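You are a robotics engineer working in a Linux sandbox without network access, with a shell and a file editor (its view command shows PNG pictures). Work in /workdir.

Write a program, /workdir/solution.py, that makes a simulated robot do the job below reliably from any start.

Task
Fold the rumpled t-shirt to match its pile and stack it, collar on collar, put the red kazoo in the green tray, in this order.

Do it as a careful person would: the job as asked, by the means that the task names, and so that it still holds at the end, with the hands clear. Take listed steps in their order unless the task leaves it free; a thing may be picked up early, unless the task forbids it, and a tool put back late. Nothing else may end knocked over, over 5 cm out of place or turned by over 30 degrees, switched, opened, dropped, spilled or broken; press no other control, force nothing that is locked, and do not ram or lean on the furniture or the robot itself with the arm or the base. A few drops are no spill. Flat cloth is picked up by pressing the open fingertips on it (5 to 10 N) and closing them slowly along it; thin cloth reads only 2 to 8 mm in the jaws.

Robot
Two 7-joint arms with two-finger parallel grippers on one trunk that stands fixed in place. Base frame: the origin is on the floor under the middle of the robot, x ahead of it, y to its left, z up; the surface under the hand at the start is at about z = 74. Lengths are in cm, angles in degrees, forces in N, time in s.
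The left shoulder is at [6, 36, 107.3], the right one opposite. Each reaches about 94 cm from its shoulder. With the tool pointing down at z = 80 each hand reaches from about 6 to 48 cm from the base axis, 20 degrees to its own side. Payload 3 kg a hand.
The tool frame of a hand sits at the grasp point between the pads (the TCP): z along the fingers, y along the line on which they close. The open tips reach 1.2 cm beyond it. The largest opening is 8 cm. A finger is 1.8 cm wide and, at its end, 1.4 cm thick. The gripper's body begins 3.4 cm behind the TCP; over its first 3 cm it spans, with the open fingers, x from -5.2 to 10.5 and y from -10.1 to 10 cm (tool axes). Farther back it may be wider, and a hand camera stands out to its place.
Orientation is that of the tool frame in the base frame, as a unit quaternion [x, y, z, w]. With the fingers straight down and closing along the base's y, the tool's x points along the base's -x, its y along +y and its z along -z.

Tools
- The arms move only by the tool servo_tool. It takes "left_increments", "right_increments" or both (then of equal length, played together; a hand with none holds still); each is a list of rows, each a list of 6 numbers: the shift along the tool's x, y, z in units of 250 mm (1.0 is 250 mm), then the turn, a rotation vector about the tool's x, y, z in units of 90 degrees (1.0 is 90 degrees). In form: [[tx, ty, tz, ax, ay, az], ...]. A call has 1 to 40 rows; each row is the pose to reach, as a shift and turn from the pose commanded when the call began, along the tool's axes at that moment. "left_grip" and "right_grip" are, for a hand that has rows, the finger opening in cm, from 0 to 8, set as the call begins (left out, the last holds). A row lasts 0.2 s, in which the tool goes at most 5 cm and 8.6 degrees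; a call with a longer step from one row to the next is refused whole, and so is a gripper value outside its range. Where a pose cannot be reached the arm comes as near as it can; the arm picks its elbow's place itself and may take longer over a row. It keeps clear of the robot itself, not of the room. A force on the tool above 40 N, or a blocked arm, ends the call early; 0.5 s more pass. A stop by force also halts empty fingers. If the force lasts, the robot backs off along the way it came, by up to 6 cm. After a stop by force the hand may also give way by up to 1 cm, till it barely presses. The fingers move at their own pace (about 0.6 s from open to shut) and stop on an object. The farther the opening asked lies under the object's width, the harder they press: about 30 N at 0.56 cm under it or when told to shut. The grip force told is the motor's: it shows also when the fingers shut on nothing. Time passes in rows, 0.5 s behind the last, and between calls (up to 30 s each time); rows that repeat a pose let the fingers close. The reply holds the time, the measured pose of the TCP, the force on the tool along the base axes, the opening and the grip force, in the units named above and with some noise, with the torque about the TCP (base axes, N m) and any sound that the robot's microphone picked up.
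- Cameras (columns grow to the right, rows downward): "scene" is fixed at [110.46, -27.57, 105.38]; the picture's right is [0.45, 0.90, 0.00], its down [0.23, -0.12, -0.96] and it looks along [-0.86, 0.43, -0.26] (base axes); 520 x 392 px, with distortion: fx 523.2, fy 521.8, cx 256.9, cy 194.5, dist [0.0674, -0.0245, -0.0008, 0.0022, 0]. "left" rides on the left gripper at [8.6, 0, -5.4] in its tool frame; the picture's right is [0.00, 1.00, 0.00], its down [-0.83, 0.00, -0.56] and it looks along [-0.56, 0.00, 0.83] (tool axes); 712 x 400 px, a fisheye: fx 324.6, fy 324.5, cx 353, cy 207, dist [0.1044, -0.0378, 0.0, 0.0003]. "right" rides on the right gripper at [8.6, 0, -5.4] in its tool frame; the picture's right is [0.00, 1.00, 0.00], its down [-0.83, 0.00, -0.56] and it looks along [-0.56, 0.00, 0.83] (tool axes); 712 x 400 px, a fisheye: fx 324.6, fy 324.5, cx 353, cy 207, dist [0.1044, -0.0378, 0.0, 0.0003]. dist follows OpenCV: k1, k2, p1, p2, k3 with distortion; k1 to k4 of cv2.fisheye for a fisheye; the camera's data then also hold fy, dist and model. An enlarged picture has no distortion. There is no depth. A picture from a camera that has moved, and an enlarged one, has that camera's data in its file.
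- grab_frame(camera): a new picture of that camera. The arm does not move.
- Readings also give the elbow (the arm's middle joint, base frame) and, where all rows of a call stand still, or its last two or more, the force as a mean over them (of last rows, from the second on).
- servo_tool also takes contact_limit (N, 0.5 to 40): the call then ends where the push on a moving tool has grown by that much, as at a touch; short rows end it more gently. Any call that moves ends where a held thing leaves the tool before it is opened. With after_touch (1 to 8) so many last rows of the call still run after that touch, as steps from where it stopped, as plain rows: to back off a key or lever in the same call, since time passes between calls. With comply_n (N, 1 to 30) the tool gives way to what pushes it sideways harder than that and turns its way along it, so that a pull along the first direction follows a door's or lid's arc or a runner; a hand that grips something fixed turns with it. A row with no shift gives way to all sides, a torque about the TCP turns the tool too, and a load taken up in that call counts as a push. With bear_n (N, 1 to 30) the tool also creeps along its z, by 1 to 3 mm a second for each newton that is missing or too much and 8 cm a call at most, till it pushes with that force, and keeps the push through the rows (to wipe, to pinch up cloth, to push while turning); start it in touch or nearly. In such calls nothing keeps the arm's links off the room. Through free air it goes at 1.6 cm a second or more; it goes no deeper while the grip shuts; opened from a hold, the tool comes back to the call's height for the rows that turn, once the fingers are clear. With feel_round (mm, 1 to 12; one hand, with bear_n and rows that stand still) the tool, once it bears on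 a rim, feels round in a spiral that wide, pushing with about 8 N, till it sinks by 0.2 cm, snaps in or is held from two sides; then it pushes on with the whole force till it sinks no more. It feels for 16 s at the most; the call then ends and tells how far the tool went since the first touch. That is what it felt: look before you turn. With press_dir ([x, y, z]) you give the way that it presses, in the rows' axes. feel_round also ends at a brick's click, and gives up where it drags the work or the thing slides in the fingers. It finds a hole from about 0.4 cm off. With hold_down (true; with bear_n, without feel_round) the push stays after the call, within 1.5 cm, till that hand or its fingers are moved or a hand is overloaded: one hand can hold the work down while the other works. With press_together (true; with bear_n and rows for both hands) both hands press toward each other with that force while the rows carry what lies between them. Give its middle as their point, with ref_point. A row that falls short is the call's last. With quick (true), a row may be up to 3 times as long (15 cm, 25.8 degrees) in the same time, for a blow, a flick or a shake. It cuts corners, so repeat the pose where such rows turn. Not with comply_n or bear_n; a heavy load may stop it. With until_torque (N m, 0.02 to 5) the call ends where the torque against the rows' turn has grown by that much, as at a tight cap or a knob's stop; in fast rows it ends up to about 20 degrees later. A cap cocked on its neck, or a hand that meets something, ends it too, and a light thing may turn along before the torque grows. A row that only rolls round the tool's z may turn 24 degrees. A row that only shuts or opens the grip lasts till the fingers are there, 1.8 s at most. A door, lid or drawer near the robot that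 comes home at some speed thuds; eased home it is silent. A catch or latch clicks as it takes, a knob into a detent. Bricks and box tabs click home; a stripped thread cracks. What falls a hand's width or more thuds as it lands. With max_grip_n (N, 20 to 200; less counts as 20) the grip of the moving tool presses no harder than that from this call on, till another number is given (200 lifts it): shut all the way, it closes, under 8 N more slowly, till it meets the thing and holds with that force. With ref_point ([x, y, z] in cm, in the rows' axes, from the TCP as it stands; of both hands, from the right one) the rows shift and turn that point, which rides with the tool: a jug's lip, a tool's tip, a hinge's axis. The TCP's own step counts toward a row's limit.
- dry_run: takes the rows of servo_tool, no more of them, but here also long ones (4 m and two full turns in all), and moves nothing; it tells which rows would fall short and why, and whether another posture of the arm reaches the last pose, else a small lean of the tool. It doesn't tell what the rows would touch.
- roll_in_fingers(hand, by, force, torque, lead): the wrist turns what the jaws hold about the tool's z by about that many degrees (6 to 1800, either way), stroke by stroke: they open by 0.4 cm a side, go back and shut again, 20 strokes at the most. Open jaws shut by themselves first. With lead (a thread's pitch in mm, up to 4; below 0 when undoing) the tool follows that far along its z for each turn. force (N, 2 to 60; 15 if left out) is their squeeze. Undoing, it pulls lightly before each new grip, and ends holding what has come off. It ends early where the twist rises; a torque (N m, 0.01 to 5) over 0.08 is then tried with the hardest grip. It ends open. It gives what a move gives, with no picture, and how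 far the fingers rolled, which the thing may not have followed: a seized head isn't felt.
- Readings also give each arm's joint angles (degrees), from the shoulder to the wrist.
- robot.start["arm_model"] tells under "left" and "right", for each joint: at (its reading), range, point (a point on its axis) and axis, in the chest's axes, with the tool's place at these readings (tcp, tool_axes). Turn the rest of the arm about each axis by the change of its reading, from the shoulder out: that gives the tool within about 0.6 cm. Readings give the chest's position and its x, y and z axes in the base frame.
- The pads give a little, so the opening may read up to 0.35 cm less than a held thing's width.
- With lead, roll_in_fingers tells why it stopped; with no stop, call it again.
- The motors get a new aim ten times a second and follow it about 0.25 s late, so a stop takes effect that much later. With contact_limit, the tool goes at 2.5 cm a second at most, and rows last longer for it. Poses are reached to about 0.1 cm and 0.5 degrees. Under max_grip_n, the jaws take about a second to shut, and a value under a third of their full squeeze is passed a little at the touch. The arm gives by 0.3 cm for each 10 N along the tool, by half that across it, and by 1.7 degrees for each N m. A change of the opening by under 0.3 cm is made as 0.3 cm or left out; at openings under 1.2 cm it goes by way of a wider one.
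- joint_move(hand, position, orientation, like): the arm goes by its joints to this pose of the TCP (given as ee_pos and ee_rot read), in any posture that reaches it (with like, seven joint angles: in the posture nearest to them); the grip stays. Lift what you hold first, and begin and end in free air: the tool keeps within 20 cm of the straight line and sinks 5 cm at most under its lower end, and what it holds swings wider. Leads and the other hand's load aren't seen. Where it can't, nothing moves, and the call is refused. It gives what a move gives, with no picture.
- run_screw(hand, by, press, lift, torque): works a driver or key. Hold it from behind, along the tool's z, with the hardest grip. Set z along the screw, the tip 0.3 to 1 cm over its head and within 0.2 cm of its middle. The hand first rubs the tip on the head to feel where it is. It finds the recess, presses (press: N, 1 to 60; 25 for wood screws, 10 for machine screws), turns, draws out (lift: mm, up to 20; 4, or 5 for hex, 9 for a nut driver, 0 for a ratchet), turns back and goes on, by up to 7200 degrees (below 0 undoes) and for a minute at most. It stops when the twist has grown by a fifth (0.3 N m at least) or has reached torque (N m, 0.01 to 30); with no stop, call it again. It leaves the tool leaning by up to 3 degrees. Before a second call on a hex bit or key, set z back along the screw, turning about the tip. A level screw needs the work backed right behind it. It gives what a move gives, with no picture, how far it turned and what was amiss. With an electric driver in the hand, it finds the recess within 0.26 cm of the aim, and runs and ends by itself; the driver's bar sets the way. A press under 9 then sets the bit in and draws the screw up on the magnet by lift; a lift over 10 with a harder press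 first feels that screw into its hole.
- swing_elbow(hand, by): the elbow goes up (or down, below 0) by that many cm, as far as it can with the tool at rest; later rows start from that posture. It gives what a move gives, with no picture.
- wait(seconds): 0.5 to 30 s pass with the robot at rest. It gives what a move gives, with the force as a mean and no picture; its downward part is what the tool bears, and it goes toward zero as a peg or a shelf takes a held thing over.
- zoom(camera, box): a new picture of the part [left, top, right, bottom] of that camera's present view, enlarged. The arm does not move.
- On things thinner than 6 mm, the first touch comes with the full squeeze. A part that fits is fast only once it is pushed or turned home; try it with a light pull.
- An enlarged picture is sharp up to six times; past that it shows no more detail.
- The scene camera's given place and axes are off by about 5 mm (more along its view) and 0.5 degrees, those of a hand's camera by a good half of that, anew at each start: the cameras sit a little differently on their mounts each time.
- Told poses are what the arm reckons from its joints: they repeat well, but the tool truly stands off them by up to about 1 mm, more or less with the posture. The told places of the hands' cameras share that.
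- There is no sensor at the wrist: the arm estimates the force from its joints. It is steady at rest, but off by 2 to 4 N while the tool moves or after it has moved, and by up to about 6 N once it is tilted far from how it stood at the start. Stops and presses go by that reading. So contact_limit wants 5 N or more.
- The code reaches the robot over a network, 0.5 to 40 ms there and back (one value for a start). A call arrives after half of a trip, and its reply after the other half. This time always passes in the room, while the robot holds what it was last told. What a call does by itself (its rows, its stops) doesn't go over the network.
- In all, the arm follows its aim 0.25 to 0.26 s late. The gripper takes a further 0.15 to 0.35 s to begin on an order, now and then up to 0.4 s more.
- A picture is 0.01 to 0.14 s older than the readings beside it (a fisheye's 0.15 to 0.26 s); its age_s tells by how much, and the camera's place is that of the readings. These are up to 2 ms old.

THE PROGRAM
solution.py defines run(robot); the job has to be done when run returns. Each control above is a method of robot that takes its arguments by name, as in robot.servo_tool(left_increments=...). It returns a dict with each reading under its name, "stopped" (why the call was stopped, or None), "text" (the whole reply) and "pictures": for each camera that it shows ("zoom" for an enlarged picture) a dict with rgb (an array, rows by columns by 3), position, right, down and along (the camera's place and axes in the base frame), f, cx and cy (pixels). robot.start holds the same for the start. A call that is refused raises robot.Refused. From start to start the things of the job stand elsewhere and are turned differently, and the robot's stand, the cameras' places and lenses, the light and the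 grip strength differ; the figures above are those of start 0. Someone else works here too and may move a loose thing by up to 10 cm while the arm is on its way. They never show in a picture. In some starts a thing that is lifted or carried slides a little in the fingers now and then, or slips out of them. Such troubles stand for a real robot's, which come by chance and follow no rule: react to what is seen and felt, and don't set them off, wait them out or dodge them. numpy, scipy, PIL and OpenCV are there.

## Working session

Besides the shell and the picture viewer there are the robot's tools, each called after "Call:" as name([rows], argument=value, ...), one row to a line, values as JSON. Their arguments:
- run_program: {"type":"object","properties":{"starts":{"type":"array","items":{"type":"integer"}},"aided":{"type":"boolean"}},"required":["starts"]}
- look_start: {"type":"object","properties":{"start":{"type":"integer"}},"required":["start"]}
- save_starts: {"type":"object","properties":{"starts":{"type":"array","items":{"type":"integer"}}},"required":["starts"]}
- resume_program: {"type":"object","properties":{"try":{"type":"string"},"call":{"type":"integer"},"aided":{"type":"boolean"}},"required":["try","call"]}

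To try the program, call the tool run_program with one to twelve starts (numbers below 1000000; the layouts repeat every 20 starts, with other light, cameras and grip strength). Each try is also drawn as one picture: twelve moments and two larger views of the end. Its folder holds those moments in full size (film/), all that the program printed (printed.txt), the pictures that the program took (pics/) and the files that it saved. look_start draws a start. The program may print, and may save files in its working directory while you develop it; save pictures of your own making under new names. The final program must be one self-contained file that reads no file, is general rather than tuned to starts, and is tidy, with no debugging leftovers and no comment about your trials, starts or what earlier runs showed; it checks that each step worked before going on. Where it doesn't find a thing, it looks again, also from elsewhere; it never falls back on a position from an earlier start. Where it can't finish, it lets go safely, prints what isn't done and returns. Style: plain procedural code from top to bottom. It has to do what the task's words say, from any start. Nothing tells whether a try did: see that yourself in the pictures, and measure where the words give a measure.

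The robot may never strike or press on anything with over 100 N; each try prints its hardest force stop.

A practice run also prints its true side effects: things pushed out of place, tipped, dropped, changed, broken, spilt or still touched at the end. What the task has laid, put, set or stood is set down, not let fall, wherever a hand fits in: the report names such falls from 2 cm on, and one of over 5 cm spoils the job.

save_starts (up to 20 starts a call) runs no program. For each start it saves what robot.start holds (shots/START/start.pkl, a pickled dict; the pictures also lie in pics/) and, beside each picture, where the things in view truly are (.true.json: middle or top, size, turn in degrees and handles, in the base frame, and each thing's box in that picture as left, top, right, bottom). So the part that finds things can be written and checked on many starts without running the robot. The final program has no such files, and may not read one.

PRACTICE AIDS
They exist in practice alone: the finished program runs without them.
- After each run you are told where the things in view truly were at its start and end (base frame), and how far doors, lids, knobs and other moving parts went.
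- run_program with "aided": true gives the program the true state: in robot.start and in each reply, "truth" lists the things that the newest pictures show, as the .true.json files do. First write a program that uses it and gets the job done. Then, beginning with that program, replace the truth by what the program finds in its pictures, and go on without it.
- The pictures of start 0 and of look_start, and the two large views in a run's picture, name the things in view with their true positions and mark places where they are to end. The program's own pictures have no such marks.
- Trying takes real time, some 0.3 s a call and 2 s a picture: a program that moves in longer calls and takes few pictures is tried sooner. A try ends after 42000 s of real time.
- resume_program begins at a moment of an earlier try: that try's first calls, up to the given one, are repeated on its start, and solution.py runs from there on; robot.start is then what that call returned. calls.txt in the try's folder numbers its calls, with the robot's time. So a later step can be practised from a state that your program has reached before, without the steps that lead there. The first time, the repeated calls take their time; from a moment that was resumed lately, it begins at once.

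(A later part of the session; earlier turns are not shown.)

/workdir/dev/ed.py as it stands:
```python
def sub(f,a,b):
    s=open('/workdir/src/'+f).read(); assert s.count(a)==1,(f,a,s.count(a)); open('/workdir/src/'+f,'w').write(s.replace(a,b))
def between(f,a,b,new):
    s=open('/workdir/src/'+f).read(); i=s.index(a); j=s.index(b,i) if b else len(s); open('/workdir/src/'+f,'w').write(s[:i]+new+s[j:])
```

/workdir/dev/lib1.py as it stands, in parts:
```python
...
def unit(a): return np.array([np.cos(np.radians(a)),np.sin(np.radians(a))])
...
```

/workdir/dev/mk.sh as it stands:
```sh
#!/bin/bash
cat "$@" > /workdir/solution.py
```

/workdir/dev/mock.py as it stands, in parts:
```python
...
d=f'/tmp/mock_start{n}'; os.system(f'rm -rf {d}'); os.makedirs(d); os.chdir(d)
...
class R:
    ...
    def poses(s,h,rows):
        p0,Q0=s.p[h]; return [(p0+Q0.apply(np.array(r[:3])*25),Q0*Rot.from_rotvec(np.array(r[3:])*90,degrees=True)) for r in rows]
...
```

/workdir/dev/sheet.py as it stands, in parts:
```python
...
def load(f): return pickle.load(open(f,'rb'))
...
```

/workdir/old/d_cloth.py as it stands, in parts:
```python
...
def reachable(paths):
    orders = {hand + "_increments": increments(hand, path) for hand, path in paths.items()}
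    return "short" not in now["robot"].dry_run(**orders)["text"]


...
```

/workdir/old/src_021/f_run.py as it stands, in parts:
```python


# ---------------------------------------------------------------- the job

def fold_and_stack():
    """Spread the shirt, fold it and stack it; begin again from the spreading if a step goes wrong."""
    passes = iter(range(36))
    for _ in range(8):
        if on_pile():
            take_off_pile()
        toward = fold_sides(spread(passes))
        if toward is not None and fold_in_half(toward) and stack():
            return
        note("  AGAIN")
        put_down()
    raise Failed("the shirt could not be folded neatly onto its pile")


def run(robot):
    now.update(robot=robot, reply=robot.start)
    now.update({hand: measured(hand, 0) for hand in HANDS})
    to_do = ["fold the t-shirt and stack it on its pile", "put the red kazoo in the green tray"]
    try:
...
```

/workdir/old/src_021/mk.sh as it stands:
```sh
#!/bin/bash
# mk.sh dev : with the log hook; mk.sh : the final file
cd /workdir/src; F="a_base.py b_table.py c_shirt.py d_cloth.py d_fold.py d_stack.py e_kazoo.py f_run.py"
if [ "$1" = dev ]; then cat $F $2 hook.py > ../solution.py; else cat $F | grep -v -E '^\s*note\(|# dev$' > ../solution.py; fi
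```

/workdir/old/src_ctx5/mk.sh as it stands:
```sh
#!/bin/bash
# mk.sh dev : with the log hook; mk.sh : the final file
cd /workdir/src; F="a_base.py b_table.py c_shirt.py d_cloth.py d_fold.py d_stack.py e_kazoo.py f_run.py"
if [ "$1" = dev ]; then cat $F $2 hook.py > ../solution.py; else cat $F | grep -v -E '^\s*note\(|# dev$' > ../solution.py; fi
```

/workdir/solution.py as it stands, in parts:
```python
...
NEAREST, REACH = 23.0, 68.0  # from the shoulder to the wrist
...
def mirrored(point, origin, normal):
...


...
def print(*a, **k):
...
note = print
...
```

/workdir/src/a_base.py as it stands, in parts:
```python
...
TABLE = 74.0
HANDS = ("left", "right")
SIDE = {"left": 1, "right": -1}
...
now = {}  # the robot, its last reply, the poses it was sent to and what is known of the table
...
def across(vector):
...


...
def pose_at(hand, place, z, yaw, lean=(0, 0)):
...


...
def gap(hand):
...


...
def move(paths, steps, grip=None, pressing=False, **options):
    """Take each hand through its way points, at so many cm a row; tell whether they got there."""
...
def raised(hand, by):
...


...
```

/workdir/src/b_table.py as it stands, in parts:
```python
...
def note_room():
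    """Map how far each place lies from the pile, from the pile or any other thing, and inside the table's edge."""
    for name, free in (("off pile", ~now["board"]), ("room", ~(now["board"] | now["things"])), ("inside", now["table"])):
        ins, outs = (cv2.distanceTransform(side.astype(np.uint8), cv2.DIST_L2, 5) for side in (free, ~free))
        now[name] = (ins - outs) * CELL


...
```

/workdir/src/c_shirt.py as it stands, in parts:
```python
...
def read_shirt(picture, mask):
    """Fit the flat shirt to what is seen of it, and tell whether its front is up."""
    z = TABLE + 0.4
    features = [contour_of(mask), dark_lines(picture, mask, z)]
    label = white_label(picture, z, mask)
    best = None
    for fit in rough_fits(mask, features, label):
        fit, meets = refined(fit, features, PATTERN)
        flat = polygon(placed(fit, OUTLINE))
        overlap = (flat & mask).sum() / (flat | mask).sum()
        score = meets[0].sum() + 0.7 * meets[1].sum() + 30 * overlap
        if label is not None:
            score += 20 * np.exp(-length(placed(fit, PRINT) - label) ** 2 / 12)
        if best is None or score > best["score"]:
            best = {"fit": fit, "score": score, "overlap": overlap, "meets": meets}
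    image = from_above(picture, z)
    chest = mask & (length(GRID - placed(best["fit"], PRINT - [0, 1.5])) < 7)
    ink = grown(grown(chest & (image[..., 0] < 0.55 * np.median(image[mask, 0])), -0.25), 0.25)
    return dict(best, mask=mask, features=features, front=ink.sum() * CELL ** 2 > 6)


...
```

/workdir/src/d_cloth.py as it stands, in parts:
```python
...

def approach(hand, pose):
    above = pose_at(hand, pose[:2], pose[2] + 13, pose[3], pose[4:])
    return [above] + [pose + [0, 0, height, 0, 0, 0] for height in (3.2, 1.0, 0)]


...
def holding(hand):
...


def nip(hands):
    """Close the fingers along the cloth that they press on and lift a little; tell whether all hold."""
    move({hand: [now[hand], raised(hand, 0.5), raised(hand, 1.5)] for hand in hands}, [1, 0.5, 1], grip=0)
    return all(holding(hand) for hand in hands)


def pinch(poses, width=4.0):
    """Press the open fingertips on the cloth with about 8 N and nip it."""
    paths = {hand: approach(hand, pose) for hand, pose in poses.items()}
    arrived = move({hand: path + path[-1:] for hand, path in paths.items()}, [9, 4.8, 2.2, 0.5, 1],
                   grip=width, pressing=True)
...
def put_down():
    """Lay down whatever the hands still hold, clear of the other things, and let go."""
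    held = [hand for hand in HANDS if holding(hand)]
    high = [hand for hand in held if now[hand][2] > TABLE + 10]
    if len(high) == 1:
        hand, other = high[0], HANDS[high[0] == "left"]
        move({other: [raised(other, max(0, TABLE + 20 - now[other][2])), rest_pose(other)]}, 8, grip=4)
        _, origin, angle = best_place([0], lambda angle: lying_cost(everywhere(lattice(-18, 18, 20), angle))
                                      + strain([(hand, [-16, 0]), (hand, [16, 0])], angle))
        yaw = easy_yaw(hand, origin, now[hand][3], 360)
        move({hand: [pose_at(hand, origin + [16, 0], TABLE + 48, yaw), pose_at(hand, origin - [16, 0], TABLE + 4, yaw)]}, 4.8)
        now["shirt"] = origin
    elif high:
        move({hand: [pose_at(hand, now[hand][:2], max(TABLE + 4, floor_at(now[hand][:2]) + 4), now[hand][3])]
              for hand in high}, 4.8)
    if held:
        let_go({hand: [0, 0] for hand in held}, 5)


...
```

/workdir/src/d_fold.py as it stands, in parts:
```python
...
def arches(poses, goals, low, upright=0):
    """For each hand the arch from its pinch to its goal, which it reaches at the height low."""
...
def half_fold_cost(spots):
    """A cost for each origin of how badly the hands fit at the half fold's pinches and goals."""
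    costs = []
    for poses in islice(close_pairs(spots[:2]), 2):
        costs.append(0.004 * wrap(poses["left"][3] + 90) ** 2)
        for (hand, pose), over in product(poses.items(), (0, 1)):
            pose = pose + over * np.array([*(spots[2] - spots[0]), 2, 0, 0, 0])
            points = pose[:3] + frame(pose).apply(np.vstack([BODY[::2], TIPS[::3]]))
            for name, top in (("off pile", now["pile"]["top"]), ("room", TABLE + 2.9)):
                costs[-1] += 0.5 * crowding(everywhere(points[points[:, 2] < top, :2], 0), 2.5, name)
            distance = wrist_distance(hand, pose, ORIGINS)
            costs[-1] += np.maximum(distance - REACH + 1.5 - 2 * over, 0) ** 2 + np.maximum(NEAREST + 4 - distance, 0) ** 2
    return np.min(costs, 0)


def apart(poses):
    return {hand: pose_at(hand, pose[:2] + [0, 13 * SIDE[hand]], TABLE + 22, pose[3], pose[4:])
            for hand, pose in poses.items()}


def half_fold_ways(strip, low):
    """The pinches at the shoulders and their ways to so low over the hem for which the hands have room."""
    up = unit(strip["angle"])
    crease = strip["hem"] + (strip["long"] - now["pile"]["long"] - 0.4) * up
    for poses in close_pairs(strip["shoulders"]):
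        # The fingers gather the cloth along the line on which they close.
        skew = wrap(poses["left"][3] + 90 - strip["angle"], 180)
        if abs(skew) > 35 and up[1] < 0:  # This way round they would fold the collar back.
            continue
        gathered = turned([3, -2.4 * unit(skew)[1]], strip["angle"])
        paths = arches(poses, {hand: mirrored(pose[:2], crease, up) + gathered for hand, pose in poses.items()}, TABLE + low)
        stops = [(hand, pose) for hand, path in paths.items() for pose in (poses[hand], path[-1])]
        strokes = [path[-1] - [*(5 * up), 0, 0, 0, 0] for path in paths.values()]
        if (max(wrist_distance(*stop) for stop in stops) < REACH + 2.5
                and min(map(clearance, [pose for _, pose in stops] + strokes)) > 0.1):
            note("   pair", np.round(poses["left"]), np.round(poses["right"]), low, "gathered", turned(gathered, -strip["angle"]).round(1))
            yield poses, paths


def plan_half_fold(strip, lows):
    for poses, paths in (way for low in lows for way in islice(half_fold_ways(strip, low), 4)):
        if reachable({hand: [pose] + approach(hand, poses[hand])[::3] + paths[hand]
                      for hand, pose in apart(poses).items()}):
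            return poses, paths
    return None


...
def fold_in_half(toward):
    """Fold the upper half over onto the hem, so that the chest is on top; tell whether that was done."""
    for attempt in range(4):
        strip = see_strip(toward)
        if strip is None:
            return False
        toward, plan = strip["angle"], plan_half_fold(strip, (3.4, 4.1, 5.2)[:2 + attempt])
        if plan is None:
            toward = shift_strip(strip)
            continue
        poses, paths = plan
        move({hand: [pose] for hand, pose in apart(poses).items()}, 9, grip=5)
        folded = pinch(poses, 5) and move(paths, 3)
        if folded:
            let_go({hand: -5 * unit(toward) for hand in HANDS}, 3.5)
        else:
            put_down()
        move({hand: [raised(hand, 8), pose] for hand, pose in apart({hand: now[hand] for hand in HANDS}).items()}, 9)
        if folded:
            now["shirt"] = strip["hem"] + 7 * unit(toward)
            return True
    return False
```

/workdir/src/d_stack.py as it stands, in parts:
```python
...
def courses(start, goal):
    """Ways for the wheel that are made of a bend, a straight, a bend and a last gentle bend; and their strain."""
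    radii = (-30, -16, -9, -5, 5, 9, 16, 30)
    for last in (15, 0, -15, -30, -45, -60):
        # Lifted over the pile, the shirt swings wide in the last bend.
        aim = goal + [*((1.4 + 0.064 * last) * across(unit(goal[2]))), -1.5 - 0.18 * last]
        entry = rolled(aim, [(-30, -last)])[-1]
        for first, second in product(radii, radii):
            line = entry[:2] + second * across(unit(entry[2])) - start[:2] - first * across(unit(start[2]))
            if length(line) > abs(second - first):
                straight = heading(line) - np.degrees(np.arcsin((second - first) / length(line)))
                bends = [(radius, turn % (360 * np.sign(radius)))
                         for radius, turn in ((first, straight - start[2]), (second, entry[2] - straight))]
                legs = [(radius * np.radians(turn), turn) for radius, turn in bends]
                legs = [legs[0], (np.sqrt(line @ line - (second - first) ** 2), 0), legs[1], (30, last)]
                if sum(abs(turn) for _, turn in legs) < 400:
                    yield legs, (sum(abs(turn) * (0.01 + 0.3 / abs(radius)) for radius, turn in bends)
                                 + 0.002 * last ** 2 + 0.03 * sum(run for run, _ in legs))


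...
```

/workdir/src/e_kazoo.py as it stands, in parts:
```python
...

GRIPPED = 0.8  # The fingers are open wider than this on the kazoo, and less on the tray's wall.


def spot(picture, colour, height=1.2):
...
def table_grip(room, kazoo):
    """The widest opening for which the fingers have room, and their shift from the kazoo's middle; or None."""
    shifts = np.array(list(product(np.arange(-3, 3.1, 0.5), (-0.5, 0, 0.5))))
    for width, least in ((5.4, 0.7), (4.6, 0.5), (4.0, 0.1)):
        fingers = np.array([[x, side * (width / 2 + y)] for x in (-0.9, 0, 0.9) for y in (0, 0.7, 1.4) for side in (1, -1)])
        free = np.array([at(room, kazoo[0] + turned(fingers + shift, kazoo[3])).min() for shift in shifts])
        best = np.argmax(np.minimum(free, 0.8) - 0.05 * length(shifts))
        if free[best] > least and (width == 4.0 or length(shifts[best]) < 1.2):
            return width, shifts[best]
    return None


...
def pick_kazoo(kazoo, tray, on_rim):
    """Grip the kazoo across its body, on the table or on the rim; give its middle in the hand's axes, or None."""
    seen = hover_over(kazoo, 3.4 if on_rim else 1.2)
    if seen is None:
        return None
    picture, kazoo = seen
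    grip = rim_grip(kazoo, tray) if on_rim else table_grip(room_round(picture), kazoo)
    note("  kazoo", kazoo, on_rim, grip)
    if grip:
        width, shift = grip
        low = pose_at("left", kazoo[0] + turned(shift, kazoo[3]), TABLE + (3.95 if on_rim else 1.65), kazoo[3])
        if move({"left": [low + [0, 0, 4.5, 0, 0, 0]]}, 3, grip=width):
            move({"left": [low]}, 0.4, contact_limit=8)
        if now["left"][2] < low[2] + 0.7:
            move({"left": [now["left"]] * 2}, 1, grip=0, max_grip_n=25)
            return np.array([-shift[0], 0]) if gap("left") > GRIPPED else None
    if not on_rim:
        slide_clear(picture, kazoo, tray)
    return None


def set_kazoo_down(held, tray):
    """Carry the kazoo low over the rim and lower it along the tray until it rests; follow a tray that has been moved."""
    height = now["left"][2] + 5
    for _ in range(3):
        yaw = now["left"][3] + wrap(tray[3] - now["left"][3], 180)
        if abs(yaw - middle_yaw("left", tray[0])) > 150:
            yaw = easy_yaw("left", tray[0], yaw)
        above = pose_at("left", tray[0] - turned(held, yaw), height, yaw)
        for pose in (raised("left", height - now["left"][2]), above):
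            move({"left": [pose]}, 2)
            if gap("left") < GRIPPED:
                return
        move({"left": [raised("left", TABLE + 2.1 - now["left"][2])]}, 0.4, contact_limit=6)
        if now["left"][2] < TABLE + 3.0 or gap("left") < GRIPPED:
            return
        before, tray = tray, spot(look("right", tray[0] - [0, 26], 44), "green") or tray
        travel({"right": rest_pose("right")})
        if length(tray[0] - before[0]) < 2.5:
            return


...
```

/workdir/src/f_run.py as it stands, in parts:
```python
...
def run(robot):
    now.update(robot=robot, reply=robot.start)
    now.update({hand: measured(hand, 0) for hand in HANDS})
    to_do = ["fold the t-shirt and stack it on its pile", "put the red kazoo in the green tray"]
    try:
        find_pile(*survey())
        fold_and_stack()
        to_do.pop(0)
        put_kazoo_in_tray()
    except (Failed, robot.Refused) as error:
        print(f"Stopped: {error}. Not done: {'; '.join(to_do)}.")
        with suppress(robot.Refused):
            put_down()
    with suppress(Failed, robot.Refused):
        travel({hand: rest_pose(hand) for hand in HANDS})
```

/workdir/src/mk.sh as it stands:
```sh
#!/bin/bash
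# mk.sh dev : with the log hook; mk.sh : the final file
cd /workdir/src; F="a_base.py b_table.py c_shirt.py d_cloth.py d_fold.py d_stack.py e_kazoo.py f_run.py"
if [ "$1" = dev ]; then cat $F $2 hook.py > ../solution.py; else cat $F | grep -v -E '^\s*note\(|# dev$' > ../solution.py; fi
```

```bash
cd /workdir; for s in 2 62 22 82 42 102; do grep -h -E "^CASE|Traceback" runs/022_start$s/log.txt | cut -d'|' -f2- ; echo; done
```

```text
 [47,-10,5,153] [22,-21,-34,156] | [48,31,14,132] [40,16,-22,151] | [18,33,6,115] [39,51,-21,84] True True
 [43,-26,3,167] [54,-52,-60,168] | [42,25,23,142] [154,-23,-133,164] | [24,31,-5,117] [164,-71,-120,86] True True
 [45,-4,5,146] [30,-16,-40,151] | [48,34,11,124] [41,19,-25,147] | [19,39,6,103] [37,57,-22,73] True True
 [44,-22,0,163] [58,-54,-67,164] | [42,26,20,140] [146,-26,-138,160] | [23,34,-3,111] [164,-69,-123,84] True True
 [51,-22,-7,164] [28,-32,-33,166] | [53,25,10,138] [68,17,-36,154] | [32,34,-13,112] [51,53,-33,86] True True
 [57,-11,-4,155] [12,-18,-20,156] | [54,31,11,132] [26,15,-7,151] | [27,34,-1,113] [29,52,-9,79] True True
 [50,-17,-9,159] [47,-32,-52,161] | [50,26,9,136] [152,-24,-133,157] | [30,40,-11,101] [164,-75,-119,75] True True
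 [52,-34,-16,170] [18,-36,-6,170] | [13,27,47,154] [49,13,-2,155] | [-8,30,23,124] [40,44,-9,94] True True
 [14,-36,29,168] [47,-45,-45,170] | [13,28,49,152] [157,-24,-126,166] | [0,30,17,122] [164,-66,-124,92] True True
 [21,-34,17,169] [21,-35,-10,170] | [10,27,49,153] [51,14,-5,153] | [-3,31,19,120] [40,48,-12,89] True True
 [16,-10,33,150] [50,-33,-61,156] | [34,33,21,132] [140,-25,-133,156] | [4,46,24,96] [163,-70,-127,75] True True
 [6,-13,50,152] [24,-19,-37,153] | [42,33,12,129] [38,16,-24,151] | [-11,42,35,115] [36,52,-21,80] True True
 [-31,-31,84,142] [53,-43,-73,151] | [-65,-55,126,116] [119,-30,-128,156] | [-105,-58,122,103] [159,-64,-128,86] True True
 [41,-25,3,166] [20,-31,-16,168] | [39,24,23,142] [47,15,-9,153] | [18,33,2,113] [39,50,-15,84] True True
 [42,-8,20,152] [41,-49,-65,160] | [55,34,10,128] [116,-25,-125,165] | [3,30,26,128] [157,-58,-126,102] True True
 [5,-10,43,148] [27,-21,-37,156] | [31,34,22,130] [46,18,-26,150] | [0,48,27,95] [36,56,-25,76] True True

 [50,-8,-3,150] [27,-22,-37,156] | [51,31,9,128] [46,18,-27,150] | [27,44,-3,94] [37,56,-26,76] True True
 [53,-8,8,152] [1,-26,-20,162] | [58,33,9,129] [27,10,-12,159] | [14,28,16,127] [32,39,-8,102] True True
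 [33,-26,12,166] [43,-39,-45,168] | [31,25,30,145] [96,26,-56,153] | [12,33,8,113] [60,61,-47,82] True True
 [32,-4,22,146] [26,-20,-43,153] | [45,35,15,124] [44,18,-32,150] | [8,39,20,108] [40,52,-27,85] True True
 [13,-12,43,152] [25,-19,-38,152] | [44,33,11,130] [40,16,-25,151] | [-8,40,33,115] [37,52,-21,80] True True
 [-21,-23,70,148] [57,-42,-69,155] | [-72,-45,132,123] [133,-28,-132,156] | [-116,-59,129,91] [162,-70,-126,76] True True
 [-24,-62,61,164] [26,-36,-17,170] | [11,25,44,156] [61,14,-16,154] | [-15,34,30,121] [47,49,-21,88] True True
 [2,-41,40,167] [56,-55,-58,169] | [14,25,42,157] [159,-22,-136,166] | [-19,34,35,122] [164,-66,-123,92] True True
 [-3,-44,46,166] [25,-37,-14,170] | [14,25,43,157] [62,14,-15,155] | [-20,33,35,125] [49,46,-20,93] True True
 [-12,-28,55,156] [59,-43,-66,159] | [19,30,27,142] [145,-26,-135,157] | [-16,47,38,103] [164,-75,-120,75] True True
 [-19,-35,73,150] [17,-20,-26,156] | [-60,-51,125,125] [33,15,-13,151] | [-110,-38,137,115] [13,46,12,89] True False
 [60,-22,-18,164] [25,-32,-30,166] | [68,25,-5,137] [62,16,-31,154] | [35,35,-16,111] [48,52,-29,86] True True
 [62,-23,-21,164] [27,-31,-28,166] | [73,25,-10,136] [60,16,-26,153] | [17,34,3,111] [46,52,-26,83] True True
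 [37,-4,13,145] [32,-16,-42,150] | [44,35,13,124] [45,20,-29,146] | [13,40,13,103] [38,58,-25,73] True True
 [37,-26,10,166] [22,-34,-19,170] | [34,26,29,144] [55,14,-16,154] | [6,31,14,118] [45,49,-20,87] True True
 [24,-11,29,152] [55,-45,-71,154] | [40,32,17,132] [125,-30,-129,156] | [-4,37,27,116] [163,-67,-126,84] True True

 [38,16,0,127] [-7,3,-1,141] | [54,31,10,130] [2,15,14,153] | [26,33,-2,114] [17,49,8,86] True True
 [35,10,-6,135] [23,2,-18,143] | [43,24,22,141] [41,14,-2,154] | [10,31,10,118] [37,48,-10,88] True True
 [18,18,20,126] [32,5,-40,140] | [43,35,14,125] [42,19,-26,147] | [9,40,16,104] [37,57,-23,73] True True
 [11,11,18,134] [12,2,-9,143] | [30,27,27,144] [24,14,9,153] | [5,35,15,112] [27,48,-1,86] True True
 [10,11,19,135] [29,2,-29,143] | [30,27,28,144] [46,14,-16,154] | [4,34,16,114] [40,49,-18,87] True True
 [11,17,26,129] [54,7,-60,140] | [46,31,14,134] [57,19,-36,150] | [4,36,21,115] [45,57,-32,77] True True
 [3,11,27,135] [11,2,-10,143] | [27,28,26,142] [20,16,8,151] | [2,40,19,104] [25,53,-2,78] True True
 [2,7,21,139] [34,3,-25,143] | [12,28,49,152] [57,13,-9,155] | [-1,28,16,124] [45,45,-14,93] True True
 [4,7,19,139] [61,4,-53,143] | [12,28,50,151] [74,15,-29,156] | [2,29,15,122] [55,50,-30,91] True True
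 [6,6,16,139] [15,3,-6,143] | [10,28,50,150] [30,15,15,153] | [5,30,12,120] [30,46,1,90] True True
 [14,16,21,128] [20,3,-25,142] | [38,32,19,131] [33,16,-13,150] | [11,44,17,96] [29,54,-15,76] True True
 [13,18,25,129] [37,8,-47,137] | [52,32,7,132] [42,17,-28,151] | [5,36,21,115] [38,53,-23,79] True True
 [4,23,35,124] [-7,4,-5,139] | [40,36,18,124] [1,15,9,152] | [-1,41,28,108] [15,47,6,87] True True
 [-12,12,40,137] [26,2,-20,143] | [24,26,30,149] [41,14,-4,153] | [-9,37,28,115] [36,49,-11,85] True True
 [-3,26,43,123] [38,7,-50,138] | [48,34,14,127] [48,12,-32,159] | [-11,34,37,128] [47,42,-24,101] True True
 [-85,-31,118,124] [65,8,-71,141] | [-77,-43,136,123] [65,23,-45,149] | [-108,-36,137,109] [15,31,3,106] True False

 [39,15,-3,127] [-4,2,-2,142] | [51,31,9,128] [5,16,13,152] | [28,44,-4,94] [16,52,3,78] True True
 [38,20,3,122] [10,5,-22,138] | [64,33,6,128] [26,10,-12,160] | [29,27,3,126] [32,39,-7,102] True True
 [29,9,-1,136] [35,2,-30,144] | [37,24,25,142] [54,15,-16,153] | [17,33,3,113] [42,51,-20,84] True True
 [27,19,13,123] [48,9,-61,138] | [49,35,12,124] [52,20,-41,150] | [16,37,12,108] [45,54,-34,84] True True
 [17,17,21,129] [3,5,-12,137] | [52,32,7,132] [11,14,2,152] | [8,35,18,115] [20,50,2,81] True True
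 [10,17,26,128] [18,3,-23,142] | [37,32,20,132] [32,16,-11,150] | [8,45,20,96] [30,55,-15,75] True True
 [5,7,17,139] [53,4,-44,143] | [10,28,51,150] [70,16,-24,154] | [4,30,12,120] [51,50,-26,87] True True
 [11,7,13,139] [13,2,-5,143] | [11,30,52,148] [29,14,15,155] | [8,29,10,121] [29,44,2,94] True True
 [14,7,9,138] [30,3,-21,143] | [13,27,48,153] [52,13,-4,155] | [-5,29,21,124] [42,45,-10,94] True True
 [-2,12,31,135] [52,3,-51,143] | [26,28,26,142] [60,19,-31,150] | [-1,41,22,104] [45,58,-30,76] True True
 [4,18,33,129] [1,3,-7,141] | [44,31,14,134] [10,15,8,152] | [-2,37,27,115] [21,51,2,80] True True
 [-9,12,38,135] [23,2,-23,143] | [27,27,28,145] [40,14,-10,154] | [-8,37,28,114] [36,48,-12,88] True True
 [-12,13,41,135] [54,3,-51,143] | [27,27,27,145] [67,17,-32,153] | [-8,38,28,113] [50,54,-31,83] True True
 [-6,23,43,126] [4,3,-12,141] | [33,37,21,124] [11,17,3,148] | [-7,46,33,104] [22,54,-1,74] True True
 [-23,15,50,136] [32,2,-26,144] | [26,26,26,149] [49,14,-10,154] | [-22,40,40,119] [42,48,-16,88] True True
 [-86,-30,120,124] [51,6,-59,140] | [-75,-40,140,124] [56,19,-37,151] | [-118,-43,138,111] [21,48,2,85] True True

 [47,16,-10,127] [-15,3,7,140] | [59,31,6,129] [-6,15,21,154] | [32,33,-8,114] [13,49,12,86] True True
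 [42,10,-14,134] [16,2,-11,143] | [56,23,9,140] [29,14,9,154] | [14,31,6,118] [31,47,-2,89] True True
 [29,17,10,126] [12,4,-20,140] | [49,34,10,124] [19,17,-4,148] | [18,40,7,103] [24,54,-4,74] True True
 [26,10,3,134] [26,2,-23,143] | [36,26,24,142] [37,14,-3,153] | [20,34,1,111] [32,49,-8,85] True True
 [30,10,0,134] [28,2,-28,143] | [40,26,21,140] [40,14,-9,154] | [22,33,-2,112] [35,48,-12,88] True True
 [38,15,-1,128] [17,4,-22,140] | [55,30,10,132] [25,15,-5,151] | [28,34,-2,113] [29,52,-8,79] True True
 [36,10,-6,134] [27,2,-25,143] | [46,26,12,137] [35,16,-6,150] | [27,39,-9,102] [32,54,-11,77] True True
 [39,7,-16,138] [32,3,-23,143] | [13,28,49,152] [48,13,-1,155] | [-4,29,20,124] [41,44,-9,94] True True
 [0,7,23,139] [30,2,-22,143] | [12,28,49,153] [46,13,-1,155] | [-2,30,19,122] [38,45,-9,93] True True
 [1,7,21,140] [35,3,-26,143] | [9,28,50,152] [48,14,-4,153] | [-2,30,18,120] [40,47,-12,89] True True
 [14,16,22,128] [24,3,-29,142] | [38,32,19,131] [31,16,-10,150] | [12,44,16,96] [29,54,-15,76] True True
 [22,16,16,129] [10,5,-19,138] | [54,32,7,132] [18,14,-4,152] | [12,35,14,115] [24,50,-4,81] True True
 [25,20,15,123] [12,4,-25,139] | [48,35,13,124] [19,15,-8,152] | [15,37,12,108] [26,48,-8,86] True True
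 [17,9,10,136] [28,2,-22,143] | [28,26,32,146] [39,14,-2,153] | [13,33,7,114] [35,49,-9,85] True True
 [31,20,10,123] [12,5,-24,138] | [61,33,7,128] [24,10,-9,160] | [20,27,12,127] [31,39,-6,102] True True
 [27,15,9,128] [16,3,-22,142] | [44,32,14,129] [24,15,-5,151] | [20,44,6,95] [24,53,-7,78] True True

 [57,17,-21,126] [-12,2,5,142] | [65,32,-4,125] [-3,16,20,152] | [40,46,-19,92] [12,52,9,78] True True
 [72,23,-32,120] [-4,4,-8,139] | [86,35,-13,123] [8,10,6,160] | [47,28,-15,124] [19,39,7,103] True True
 [54,10,-26,135] [8,2,-3,144] | [65,23,-1,140] [20,15,17,153] | [30,34,-11,112] [26,48,2,86] True True
 [52,20,-12,122] [6,4,-18,139] | [65,34,0,121] [13,15,-3,152] | [38,38,-11,106] [23,48,-4,87] True True
 [57,17,-18,128] [6,5,-16,138] | [68,32,-2,128] [14,14,-1,152] | [41,35,-14,112] [22,50,-2,81] True True
 [60,17,-25,126] [14,2,-20,142] | [71,31,-9,126] [23,16,-3,150] | [43,46,-22,93] [25,54,-8,76] True True
 [70,10,-47,138] [32,3,-23,143] | [10,27,49,152] [46,14,-1,153] | [0,30,16,120] [38,47,-9,89] True True
 [4,7,20,139] [34,3,-26,143] | [12,28,50,151] [49,13,-5,155] | [3,29,15,122] [39,45,-11,93] True True
 [6,7,18,139] [31,3,-22,143] | [12,29,50,150] [48,13,0,155] | [3,28,13,124] [41,44,-9,94] True True
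 [12,11,18,135] [26,2,-24,143] | [30,28,25,141] [34,16,-5,150] | [8,39,12,104] [32,53,-12,77] True True
 [23,16,14,129] [19,4,-25,140] | [49,31,13,133] [27,15,-7,151] | [14,34,13,114] [30,52,-9,79] True True
 [18,10,11,134] [28,2,-28,143] | [33,27,27,143] [39,14,-8,154] | [12,33,8,113] [35,48,-12,88] True True
 [20,10,9,134] [29,2,-26,143] | [34,26,26,143] [40,14,-6,153] | [16,34,5,112] [36,49,-12,85] True True
 [32,17,7,126] [17,4,-25,140] | [50,34,10,124] [23,17,-8,147] | [20,39,5,103] [28,54,-10,74] True True
 [27,10,2,135] [27,2,-22,143] | [36,25,28,143] [40,14,-2,154] | [10,31,10,118] [37,48,-10,88] True True
 [24,16,13,128] [18,4,-26,140] | [47,31,14,132] [26,15,-9,152] | [13,33,12,116] [30,49,-9,85] True True
```

```bash
cd /workdir; for s in 42 47 54; do echo == $s; grep -E "kazoo" runs/021_start$s/log.txt | grep -vE "PIC|look<|hover_over|^  true" | sed -E 's/ real[0-9]+ cpu[0-9.]+//; s/<put_kazoo_in_tray//; s/ J\[.*\] E\[[^]]*\]//; s/ e\[[^]]*\]//' | cut -c1-170; done
```

```text
== 42
[161] t416.6 n8 put_kazoo_in_tray r[40.1,-38.0,108.0] F[1.5,-0.5,0.7] g7.94/0.1  
  kazoo (array([59.42828751,  6.19509888]), 11.637773513793945, 2.4162776470184326, np.float64(-109.29006195068358)) False (5.4, array([0., 0.]))
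[166] t423.2 n3 pick_kazoo l[59.3,6.3,80.1] F[0.5,-0.9,1.5] g5.4/0.1  
[167] t426.2 n12 pick_kazoo l[59.3,6.3,75.6] F[0.3,0.5,1.5] g5.4/0.0  
[168] t428.5 n2 pick_kazoo l[59.3,6.4,75.6] F[0.4,0.5,1.6] g2.28/24.4  
[169] t429.7 n3 set_kazoo_down l[59.2,6.3,80.6] F[1.3,0.5,-0.2] g2.28/24.8  
[170] t430.9 n7 set_kazoo_down l[51.6,6.1,80.6] F[1.9,-1.0,0.7] g1.06/0.0 ['stopped in row 4 (left hand): the held thing left the tool; the commanded pose is now the meas
[171] t433.4 n12 set_kazoo_down l[51.6,6.2,77.8] F[1.3,-0.6,1.0] g0.0/12.2 ["stopped in row 10 (left hand): the force on the tool changed by as much as was asked; the com
[172] t435.3 n4 put_kazoo_in_tray l[51.6,6.2,85.8] F[0.0,-0.7,-0.3] g4.6/0.1  
  kazoo (array([56.2882309 ,  6.25294209]), 11.5932035446167, 2.3768506050109863, np.float64(-104.03630065917969)) False (5.4, array([-1. ,  0.5]))
[177] t443.1 n3 pick_kazoo l[56.9,7.1,80.1] F[0.8,-0.6,0.6] g5.4/0.1  
[178] t445.9 n12 pick_kazoo l[57.1,7.0,76.9] F[2.4,-0.8,2.0] g5.4/0.1 ["stopped in row 11 (left hand): the force on the tool changed by as much as was asked; the commande
[179] t447.4 n3 slide_clear<pick_kazoo l[57.0,7.1,84.0] F[1.0,0.4,-0.9] g5.4/0.1  
[180] t450.7 n13 slide_clear<pick_kazoo l[55.7,4.4,79.9] F[0.8,0.4,0.5] g0.0/5.7  
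[181] t455.4 n21 slide_clear<pick_kazoo l[55.7,4.4,75.8] F[1.2,0.6,1.0] g0.0/6.1  
[182] t456.4 n2 slide_clear<pick_kazoo l[55.7,4.4,79.7] F[0.6,0.7,0.2] g0.0/6.3  
[183] t458.1 n4 put_kazoo_in_tray l[55.8,4.5,87.7] F[0.0,-1.0,0.1] g4.64/0.2  
  kazoo (array([59.51539612, 10.67692184]), 11.49240493774414, 2.314171314239502, np.float64(-101.30998229980469)) False (5.4, array([0., 0.]))
[188] t465.4 n3 pick_kazoo l[59.4,10.6,80.1] F[0.5,-0.2,1.4] g5.4/0.1  
[189] t468.3 n12 pick_kazoo l[59.4,10.7,75.6] F[1.0,-0.3,0.7] g5.4/0.1  
[190] t470.5 n2 pick_kazoo l[59.4,10.6,75.6] F[1.2,-0.1,0.6] g2.2/24.0  
[191] t471.6 n3 set_kazoo_down l[59.4,10.7,80.6] F[0.8,0.4,-0.2] g2.2/24.4  
[192] t473.8 n8 set_kazoo_down l[45.4,5.9,80.6] F[1.3,1.1,-0.3] g2.2/23.8  
[193] t476.8 n12 set_kazoo_down l[45.4,5.9,76.1] F[0.5,-0.5,2.2] g2.2/23.6  
[194] t478.7 n4 put_kazoo_in_tray l[45.4,6.0,84.1] F[1.3,-0.4,-0.8] g4.6/0.1  
== 47
[77] t176.7 n6 put_kazoo_in_tray r[40.1,-38.0,108.0] F[0.0,1.2,-0.2] g7.99/0.0  
  kazoo (array([50.59999847, 21.20000076]), 11.600000381469727, 2.0, np.float64(-90.0)) False (5.4, array([0., 0.]))
[83] t185.1 n3 pick_kazoo l[50.5,21.2,80.1] F[0.2,1.4,1.2] g5.36/0.0  
[84] t188.0 n12 pick_kazoo l[50.4,21.2,75.6] F[1.0,1.3,2.1] g5.36/0.0  
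[85] t190.4 n2 pick_kazoo l[50.4,21.2,75.6] F[0.9,1.3,2.3] g2.18/21.7  
[86] t191.6 n3 set_kazoo_down l[50.4,21.3,80.6] F[1.5,1.0,0.1] g1.67/0.1 ['stopped in row 3 (left hand): the held thing left the tool; the commanded pose is now the measu
[87] t193.5 n7 set_kazoo_down l[39.8,15.1,80.7] F[1.3,1.2,-0.1] g0.0/0.0  
[88] t195.5 n4 put_kazoo_in_tray l[39.7,15.1,88.6] F[1.3,0.4,-0.3] g4.55/0.2  
  kazoo (array([50.69999695, 22.59999847]), 11.600000381469727, 2.200000762939453, np.float64(-90.00000000000001)) False (5.4, array([0., 0.]))
[93] t203.2 n3 pick_kazoo l[50.7,22.5,80.1] F[0.0,1.7,0.9] g5.35/0.0  
[94] t206.2 n12 pick_kazoo l[50.8,22.6,75.6] F[1.7,1.2,0.3] g5.35/0.0  
[95] t208.7 n2 pick_kazoo l[50.8,22.6,75.6] F[1.5,1.3,0.4] g2.18/26.0  
[96] t209.8 n3 set_kazoo_down l[50.8,22.6,80.6] F[0.6,0.5,-0.3] g2.18/25.6  
[97] t211.8 n7 set_kazoo_down l[39.8,15.2,80.6] F[1.2,1.4,1.0] g2.18/25.4  
[98] t214.7 n12 set_kazoo_down l[39.9,15.2,76.1] F[1.4,0.5,1.6] g2.18/25.5  
[99] t216.5 n4 put_kazoo_in_tray l[39.9,15.2,84.0] F[0.8,0.1,1.1] g4.55/0.0  
== 54
[107] t255.2 n6 put_kazoo_in_tray r[40.0,-38.0,108.0] F[3.2,1.3,-1.6] g7.99/0.0  
  kazoo (array([48.75000763, 32.85000229]), 11.45512866973877, 2.262742280960083, np.float64(-44.999999999999986)) False (5.4, array([0., 0.]))
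[112] t260.6 n3 pick_kazoo l[48.7,32.9,80.1] F[0.4,1.2,-0.9] g5.37/0.1  
[113] t263.5 n12 pick_kazoo l[48.7,32.9,75.7] F[0.4,-0.2,0.3] g5.37/0.1  
[114] t265.9 n2 pick_kazoo l[48.7,32.9,75.7] F[0.3,-0.2,0.3] g2.24/22.4  
[115] t267.0 n3 set_kazoo_down l[48.7,32.9,80.6] F[-0.4,0.8,-1.4] g2.24/22.0  
[116] t268.7 n7 set_kazoo_down l[36.8,30.0,80.6] F[0.0,1.0,-1.6] g1.6/0.1 ['stopped in row 7 (left hand): the held thing left the tool; the commanded pose is now the meas
[117] t271.0 n12 set_kazoo_down l[36.8,30.0,78.0] F[-0.4,0.3,0.1] g0.0/0.9 ["stopped in row 9 (left hand): the force on the tool changed by as much as was asked; the comm
[118] t273.0 n4 put_kazoo_in_tray l[36.9,30.0,86.0] F[-1.3,0.2,-2.0] g4.62/0.1  
  kazoo (array([40.41009521, 29.96371078]), 10.445457458496094, 1.7876958847045898, np.float64(-85.7636284828186)) True (5.0, array([0., 0.]))
[123] t280.6 n3 pick_kazoo l[40.4,30.0,82.5] F[0.0,0.9,-0.5] g5.03/0.1  
[124] t283.5 n12 pick_kazoo l[40.4,30.0,78.0] F[-0.6,0.7,-0.1] g5.03/0.0  
[125] t286.5 n2 pick_kazoo l[40.4,30.0,78.0] F[-0.5,0.8,0.0] g0.0/20.1  
[126] t288.2 n4 put_kazoo_in_tray l[40.4,30.0,86.0] F[0.4,0.4,-1.5] g4.62/0.1  
  kazoo (array([40.46548843, 28.8832531 ]), 11.869758605957031, 1.9379208087921143, np.float64(-85.9144434928894)) False None
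[131] t295.9 n2 slide_clear<pick_kazoo l[40.7,29.4,84.0] F[-0.1,1.1,0.1] g4.01/0.0  
[132] t299.1 n13 slide_clear<pick_kazoo l[40.3,30.8,80.0] F[-0.7,0.9,0.0] g0.0/21.9  
[133] t302.1 n21 slide_clear<pick_kazoo l[40.3,30.8,78.0] F[-1.1,0.8,0.6] g0.0/22.6 ["stopped in row 12 (left hand): the force on the tool changed by as much as was asked
[134] t304.4 n9 slide_clear<pick_kazoo l[37.5,31.3,78.0] F[2.5,0.1,5.8] g0.0/23.0  
[135] t305.6 n2 slide_clear<pick_kazoo l[37.5,31.4,81.8] F[-0.4,0.4,-1.7] g0.0/22.2  
[136] t307.5 n4 put_kazoo_in_tray l[37.5,31.3,89.8] F[-0.3,1.1,-2.3] g4.59/0.1  
```

```bash
cd /workdir; python3 - <<'E'
exec(open('dev/ed.py').read())
sub('d_cloth.py','''def approach(hand, pose):
    above = pose_at(hand, pose[:2], pose[2] + 13, pose[3], pose[4:])
    return [above] + [pose + [0, 0, height, 0, 0, 0] for height in (3.2, 1.0, 0)]
''','''def approach(hand, pose, start=13):
    above = pose_at(hand, pose[:2], pose[2] + start, pose[3], pose[4:])
    return [above] + [pose + [0, 0, height, 0, 0, 0] for height in (3.2, 1.0, 0)]
''')
sub('d_cloth.py','''    move({hand: [now[hand], raised(hand, 0.5), raised(hand, 1.5)] for hand in hands}, [1, 0.5, 1], grip=0)
    return all(holding(hand) for hand in hands)


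def pinch(poses, width=4.0):
    """Press the open fingertips on the cloth with about 8 N and nip it."""
    paths = {hand: approach(hand, pose) for hand, pose in poses.items()}
''','''    for _ in range(2):  # A stop by force halts the fingers.
        if move({hand: [now[hand], raised(hand, 0.5), raised(hand, 1.5)] for hand in hands}, [1, 0.5, 1], grip=0):
            break
    return all(holding(hand) for hand in hands)


def pinch(poses, width=4.0, start=13):
    """Come down from so high, press the open fingertips on the cloth with about 8 N and nip it."""
    paths = {hand: approach(hand, pose, start) for hand, pose in poses.items()}
''')
sub('d_fold.py','''def apart(poses):
    return {hand: pose_at(hand, pose[:2] + [0, 13 * SIDE[hand]], TABLE + 22, pose[3], pose[4:])
            for hand, pose in poses.items()}
''','''def beside(hand, pose):
    return pose_at(hand, [max(pose[0], 52), pose[1] + 13 * SIDE[hand]], TABLE + 17, pose[3], pose[4:])


def way_in(hand, pose):
    """Way points to low over a pinch that begin ahead of the shoulder, which keeps the elbow outward."""
    ahead = pose_at(hand, [62, 30 * SIDE[hand]], TABLE + 24, pose[3], pose[4:])
    return [ahead, beside(hand, pose), approach(hand, pose, 7)[0]]
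''')
sub('d_fold.py','''        if reachable({hand: [pose] + approach(hand, poses[hand])[::3] + paths[hand]
                      for hand, pose in apart(poses).items()}):
''','''        if reachable({hand: way_in(hand, pose) + [pose] + paths[hand] for hand, pose in poses.items()}):
''')
sub('d_fold.py','''        move({hand: [pose] for hand, pose in apart(poses).items()}, 9, grip=5)
        folded = pinch(poses, 5) and move(paths, 3)
''','''        folded = (move({hand: way_in(hand, pose) for hand, pose in poses.items()}, 9, grip=5)
                  and pinch(poses, 5, 7) and move(paths, 3))
''')
sub('d_fold.py','''        move({hand: [raised(hand, 8), pose] for hand, pose in apart({hand: now[hand] for hand in HANDS}).items()}, 9)
''','''        move({hand: [raised(hand, 8), beside(hand, now[hand])] for hand in HANDS}, 9)
''')
sub('d_stack.py','''(1.4 + 0.064 * last) * across(unit(goal[2]))), -1.5 - 0.18 * last]''','''(2.0 + 0.064 * last) * across(unit(goal[2]))), -3.5 - 0.18 * last]''')
sub('e_kazoo.py','''GRIPPED = 0.8  # The fingers are open wider than this on the kazoo, and less on the tray's wall.

''','''def gripping():
    """Whether the left fingers squeeze something that is thicker than the tray's wall."""
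    return gap("left") > 0.8 and now["reply"]["left_finger_force"] > 4

''')
sub('e_kazoo.py','''if gap("left") > GRIPPED else None''','''if gripping() else None''')
sub('e_kazoo.py','''            if gap("left") < GRIPPED:
''','''            if not gripping():
''')
sub('e_kazoo.py','''or gap("left") < GRIPPED:''','''or not gripping():''')
E
grep -n "GRIPPED\|apart(" src/[a-f]_*.py; grep -hE "set_kazoo_down|pick_kazoo" runs/02[01]_start*/log.txt | grep -oE " g[0-9.]+/[0-9.]+" | tr -d ' g' | awk -F/ '$1>0.8 && $1<3.6 {print int($2)}' | sort -n | uniq -c
```

```text
      6 0
      1 18
      1 19
      8 20
     31 21
     70 22
     53 23
     14 24
     31 25
     24 26
      6 27
```

```bash
cd /workdir; python3 - <<'E'
exec(open('dev/ed.py').read())
sub('f_run.py','''    except (Failed, robot.Refused) as error:''','''    except Exception as error:''')
E
src/mk.sh; python3 - <<'E'
import ast,re
s=open('/workdir/solution.py').read(); t=ast.parse(s)
print(len(s.split('\n')),'lines')
for i,l in enumerate(s.split('\n'),1):
    if len(l)>120: print(i,len(l),l.strip()[:60])
names=[n.name for n in t.body if isinstance(n,(ast.FunctionDef,ast.ClassDef))]+[x.id for n in t.body if isinstance(n,ast.Assign) for tt in n.targets for x in ast.walk(tt) if isinstance(x,ast.Name)]
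for n in names:
    if len(re.findall(r'\b'+n+r'\b',s))<2: print('unused',n)
for f in ast.walk(t):
    if isinstance(f,ast.FunctionDef):
        st={x.id for x in ast.walk(f) if isinstance(x,ast.Name) and isinstance(x.ctx,ast.Store)}|{a.arg for a in f.args.args}
        ld={x.id for x in ast.walk(f) if isinstance(x,ast.Name) and isinstance(x.ctx,ast.Load)}
        if st-ld-{'_'}: print(f.name,'unused',st-ld-{'_'})
for k in set(re.findall(r'"(\w[\w ]*)":',s)):
    if not re.search(r'\["'+k+r'"\]',s): print('key never read',k)
E
grep -n "#" solution.py | grep -v -- "-----" | cut -c1-170
```

```text
1529 lines
398 121 for name, free in (("off pile", ~now["board"]), ("room", ~(n
710 126 move({hand: [pose_at(hand, origin + [16, 0], TABLE + 48, yaw
1083 123 costs[-1] += np.maximum(distance - REACH + 1.5 - 2 * over, 0
1107 125 paths = arches(poses, {hand: mirrored(pose[:2], crease, up) 
1410 124 fingers = np.array([[x, side * (width / 2 + y)] for x in (-0
1462 121 """Carry the kazoo low over the rim and lower it along the t
key never read green
key never read _grip
key never read red
key never read meets
key never read blue
key never read fisheye
key never read orange
22:NEAREST, REACH = 23.0, 68.0  # from the shoulder to the wrist
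24:# Maps of the table have x down the rows and y along the columns.
29:now = {}  # the robot, its last reply, the poses it was sent to and what is known of the table
242:    warm = (green - blue) / np.maximum(red - blue, 1e-3)  # 0 is red, 1 is yellow
445:# Half of the flat shirt: across from its middle, and up from its hem.
451:STRIP = np.array([[7.5, 38.6], [-7.5, 38.6], [7.5, -2], [-7.5, -2]])  # the half fold's pinches and their goals
619:ORIGINS = GRID[50:380:7, 200:640:7].reshape(-1, 2)  # the places tried for laying cloth
621:# In the tool's frame: the underside of the gripper's body and of its camera, and the open fingertips.
673:    for _ in range(2):  # A stop by force halts the fingers.
928:    if plan["cost"] > 100:  # No room this way round: lay it on its back, to be turned over by the other side.
970:        # Each pass by a side that leaves the shirt unfinished casts more doubt on the fit.
1102:        # The fingers gather the cloth along the line on which they close.
1104:        if abs(skew) > 35 and up[1] < 0:  # This way round they would fold the collar back.
1182:# Drawn by a corner, the folded shirt follows like a cart with a wheel so far behind the hand.
1184:# The hand's height over the pile, by the way that this wheel has still to go.
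1222:        # Lifted over the pile, the shirt swings wide in the last bend.
1242:    # Closing the fingers gathers the corner and so draws the rest of the shirt 2 cm nearer.
1432:    place = kazoo[0] + 1.9 * along * np.sign(((body - kazoo[0]) @ along).sum())  # on the side without the cap
```

```bash
cd /workdir; python3 - <<'E'
exec(open('dev/ed.py').read())
sub('b_table.py','''    for name, free in (("off pile", ~now["board"]), ("room", ~(now["board"] | now["things"])), ("inside", now["table"])):
''','''    areas = {"off pile": ~now["board"], "room": ~(now["board"] | now["things"]), "inside": now["table"]}
    for name, free in areas.items():
''')
sub('d_cloth.py','''        move({hand: [pose_at(hand, origin + [16, 0], TABLE + 48, yaw), pose_at(hand, origin - [16, 0], TABLE + 4, yaw)]}, 4.8)
''','''        move({hand: [pose_at(hand, origin + [x, 0], TABLE + z, yaw) for x, z in ((16, 48), (-16, 4))]}, 4.8)
''')
sub('d_fold.py','''            costs[-1] += np.maximum(distance - REACH + 1.5 - 2 * over, 0) ** 2 + np.maximum(NEAREST + 4 - distance, 0) ** 2
''','''            costs[-1] += (distance - np.clip(distance, NEAREST + 4, REACH - 1.5 + 2 * over)) ** 2
''')
sub('d_fold.py','''        paths = arches(poses, {hand: mirrored(pose[:2], crease, up) + gathered for hand, pose in poses.items()}, TABLE + low)
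''','''        goals = {hand: mirrored(pose[:2], crease, up) + gathered for hand, pose in poses.items()}
        paths = arches(poses, goals, TABLE + low)
''')
sub('e_kazoo.py','''        fingers = np.array([[x, side * (width / 2 + y)] for x in (-0.9, 0, 0.9) for y in (0, 0.7, 1.4) for side in (1, -1)])
''','''        fingers = np.array([[x, side * (width / 2 + y)]
                            for x, y, side in product((-0.9, 0, 0.9), (0, 0.7, 1.4), (1, -1))])
''')
sub('e_kazoo.py','''"""Carry the kazoo low over the rim and lower it along the tray until it rests; follow a tray that has been moved."""''','''"""Carry the kazoo low over the rim and lower it along the tray until it rests; follow a tray that was moved."""''')
sub('c_shirt.py',''', "overlap": overlap, "meets": meets}''',''', "overlap": overlap}''')
sub('e_kazoo.py','''kazoo

def gripping''','''kazoo

def gripping''')
E
src/mk.sh dev; for s in 0 9; do timeout 250 python3 dev/mock.py $s 1 2>&1 | tail -2; done; src/mk.sh; awk 'length>120' solution.py | wc -l; python3 -c "import ast;ast.parse(open('solution.py').read())"; grep -c "note(" solution.py; cp solution.py old/final_023.py
```

```text
kazoo at [51.2 23.8 75.6] 79 tray {'name': 'green tray', 'centre': [36.9, 21.5, 75.2], 'size': [16.0, 11.0, 2.5], 'yaw': -88.0, 'tilt': 0, 'foot_top_z': [74.0, 76.5]}
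T 247.7 pics 33
kazoo at [44.9 26.7 75.6] 110 tray {'name': 'green tray', 'centre': [32.0, 22.8, 75.2], 'size': [16.0, 11.0, 2.5], 'yaw': -71.0, 'tilt': 0, 'foot_top_z': [74.0, 76.5]}
T 378.8 pics 45
0
0
```

```bash
cd /workdir; grep -n "finger_force" dev/mock.py | cut -c1-260; grep -m1 -o "left_finger_force[^,]*" runs/021_start59/calls.txt; python3 -c "
import pickle; d=pickle.load(open('/workdir/shots/501/start.pkl','rb')); print([k for k in d if 'finger' in k], d['left_finger_force'])"
```

```text
42:        for h,(p,Q) in s.p.items(): r.update({h+'_ee_pos':p.tolist(),h+'_ee_rot':Q.as_quat().tolist(),h+'_ft_force':[0,0,8],h+'_finger_gap':s.gap[h],h+'_finger_force':1,h+'_joint angles':[0]*7})
['left_finger_gap', 'left_finger_force', 'right_finger_gap', 'right_finger_force'] 0.0
```

```bash
cd /workdir; sed -i "s/h+'_finger_force':1,/h+'_finger_force':22,/" dev/mock.py; src/mk.sh dev; timeout 250 python3 dev/mock.py 0 1 2>&1 | tail -2; src/mk.sh; cmp solution.py old/final_023.py && echo same
```

```text
kazoo at [36.9 21.5 76.1] 92 tray {'name': 'green tray', 'centre': [36.9, 21.5, 75.2], 'size': [16.0, 11.0, 2.5], 'yaw': -88.0, 'tilt': 0, 'foot_top_z': [74.0, 76.5]}
T 158.5 pics 16
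same
```

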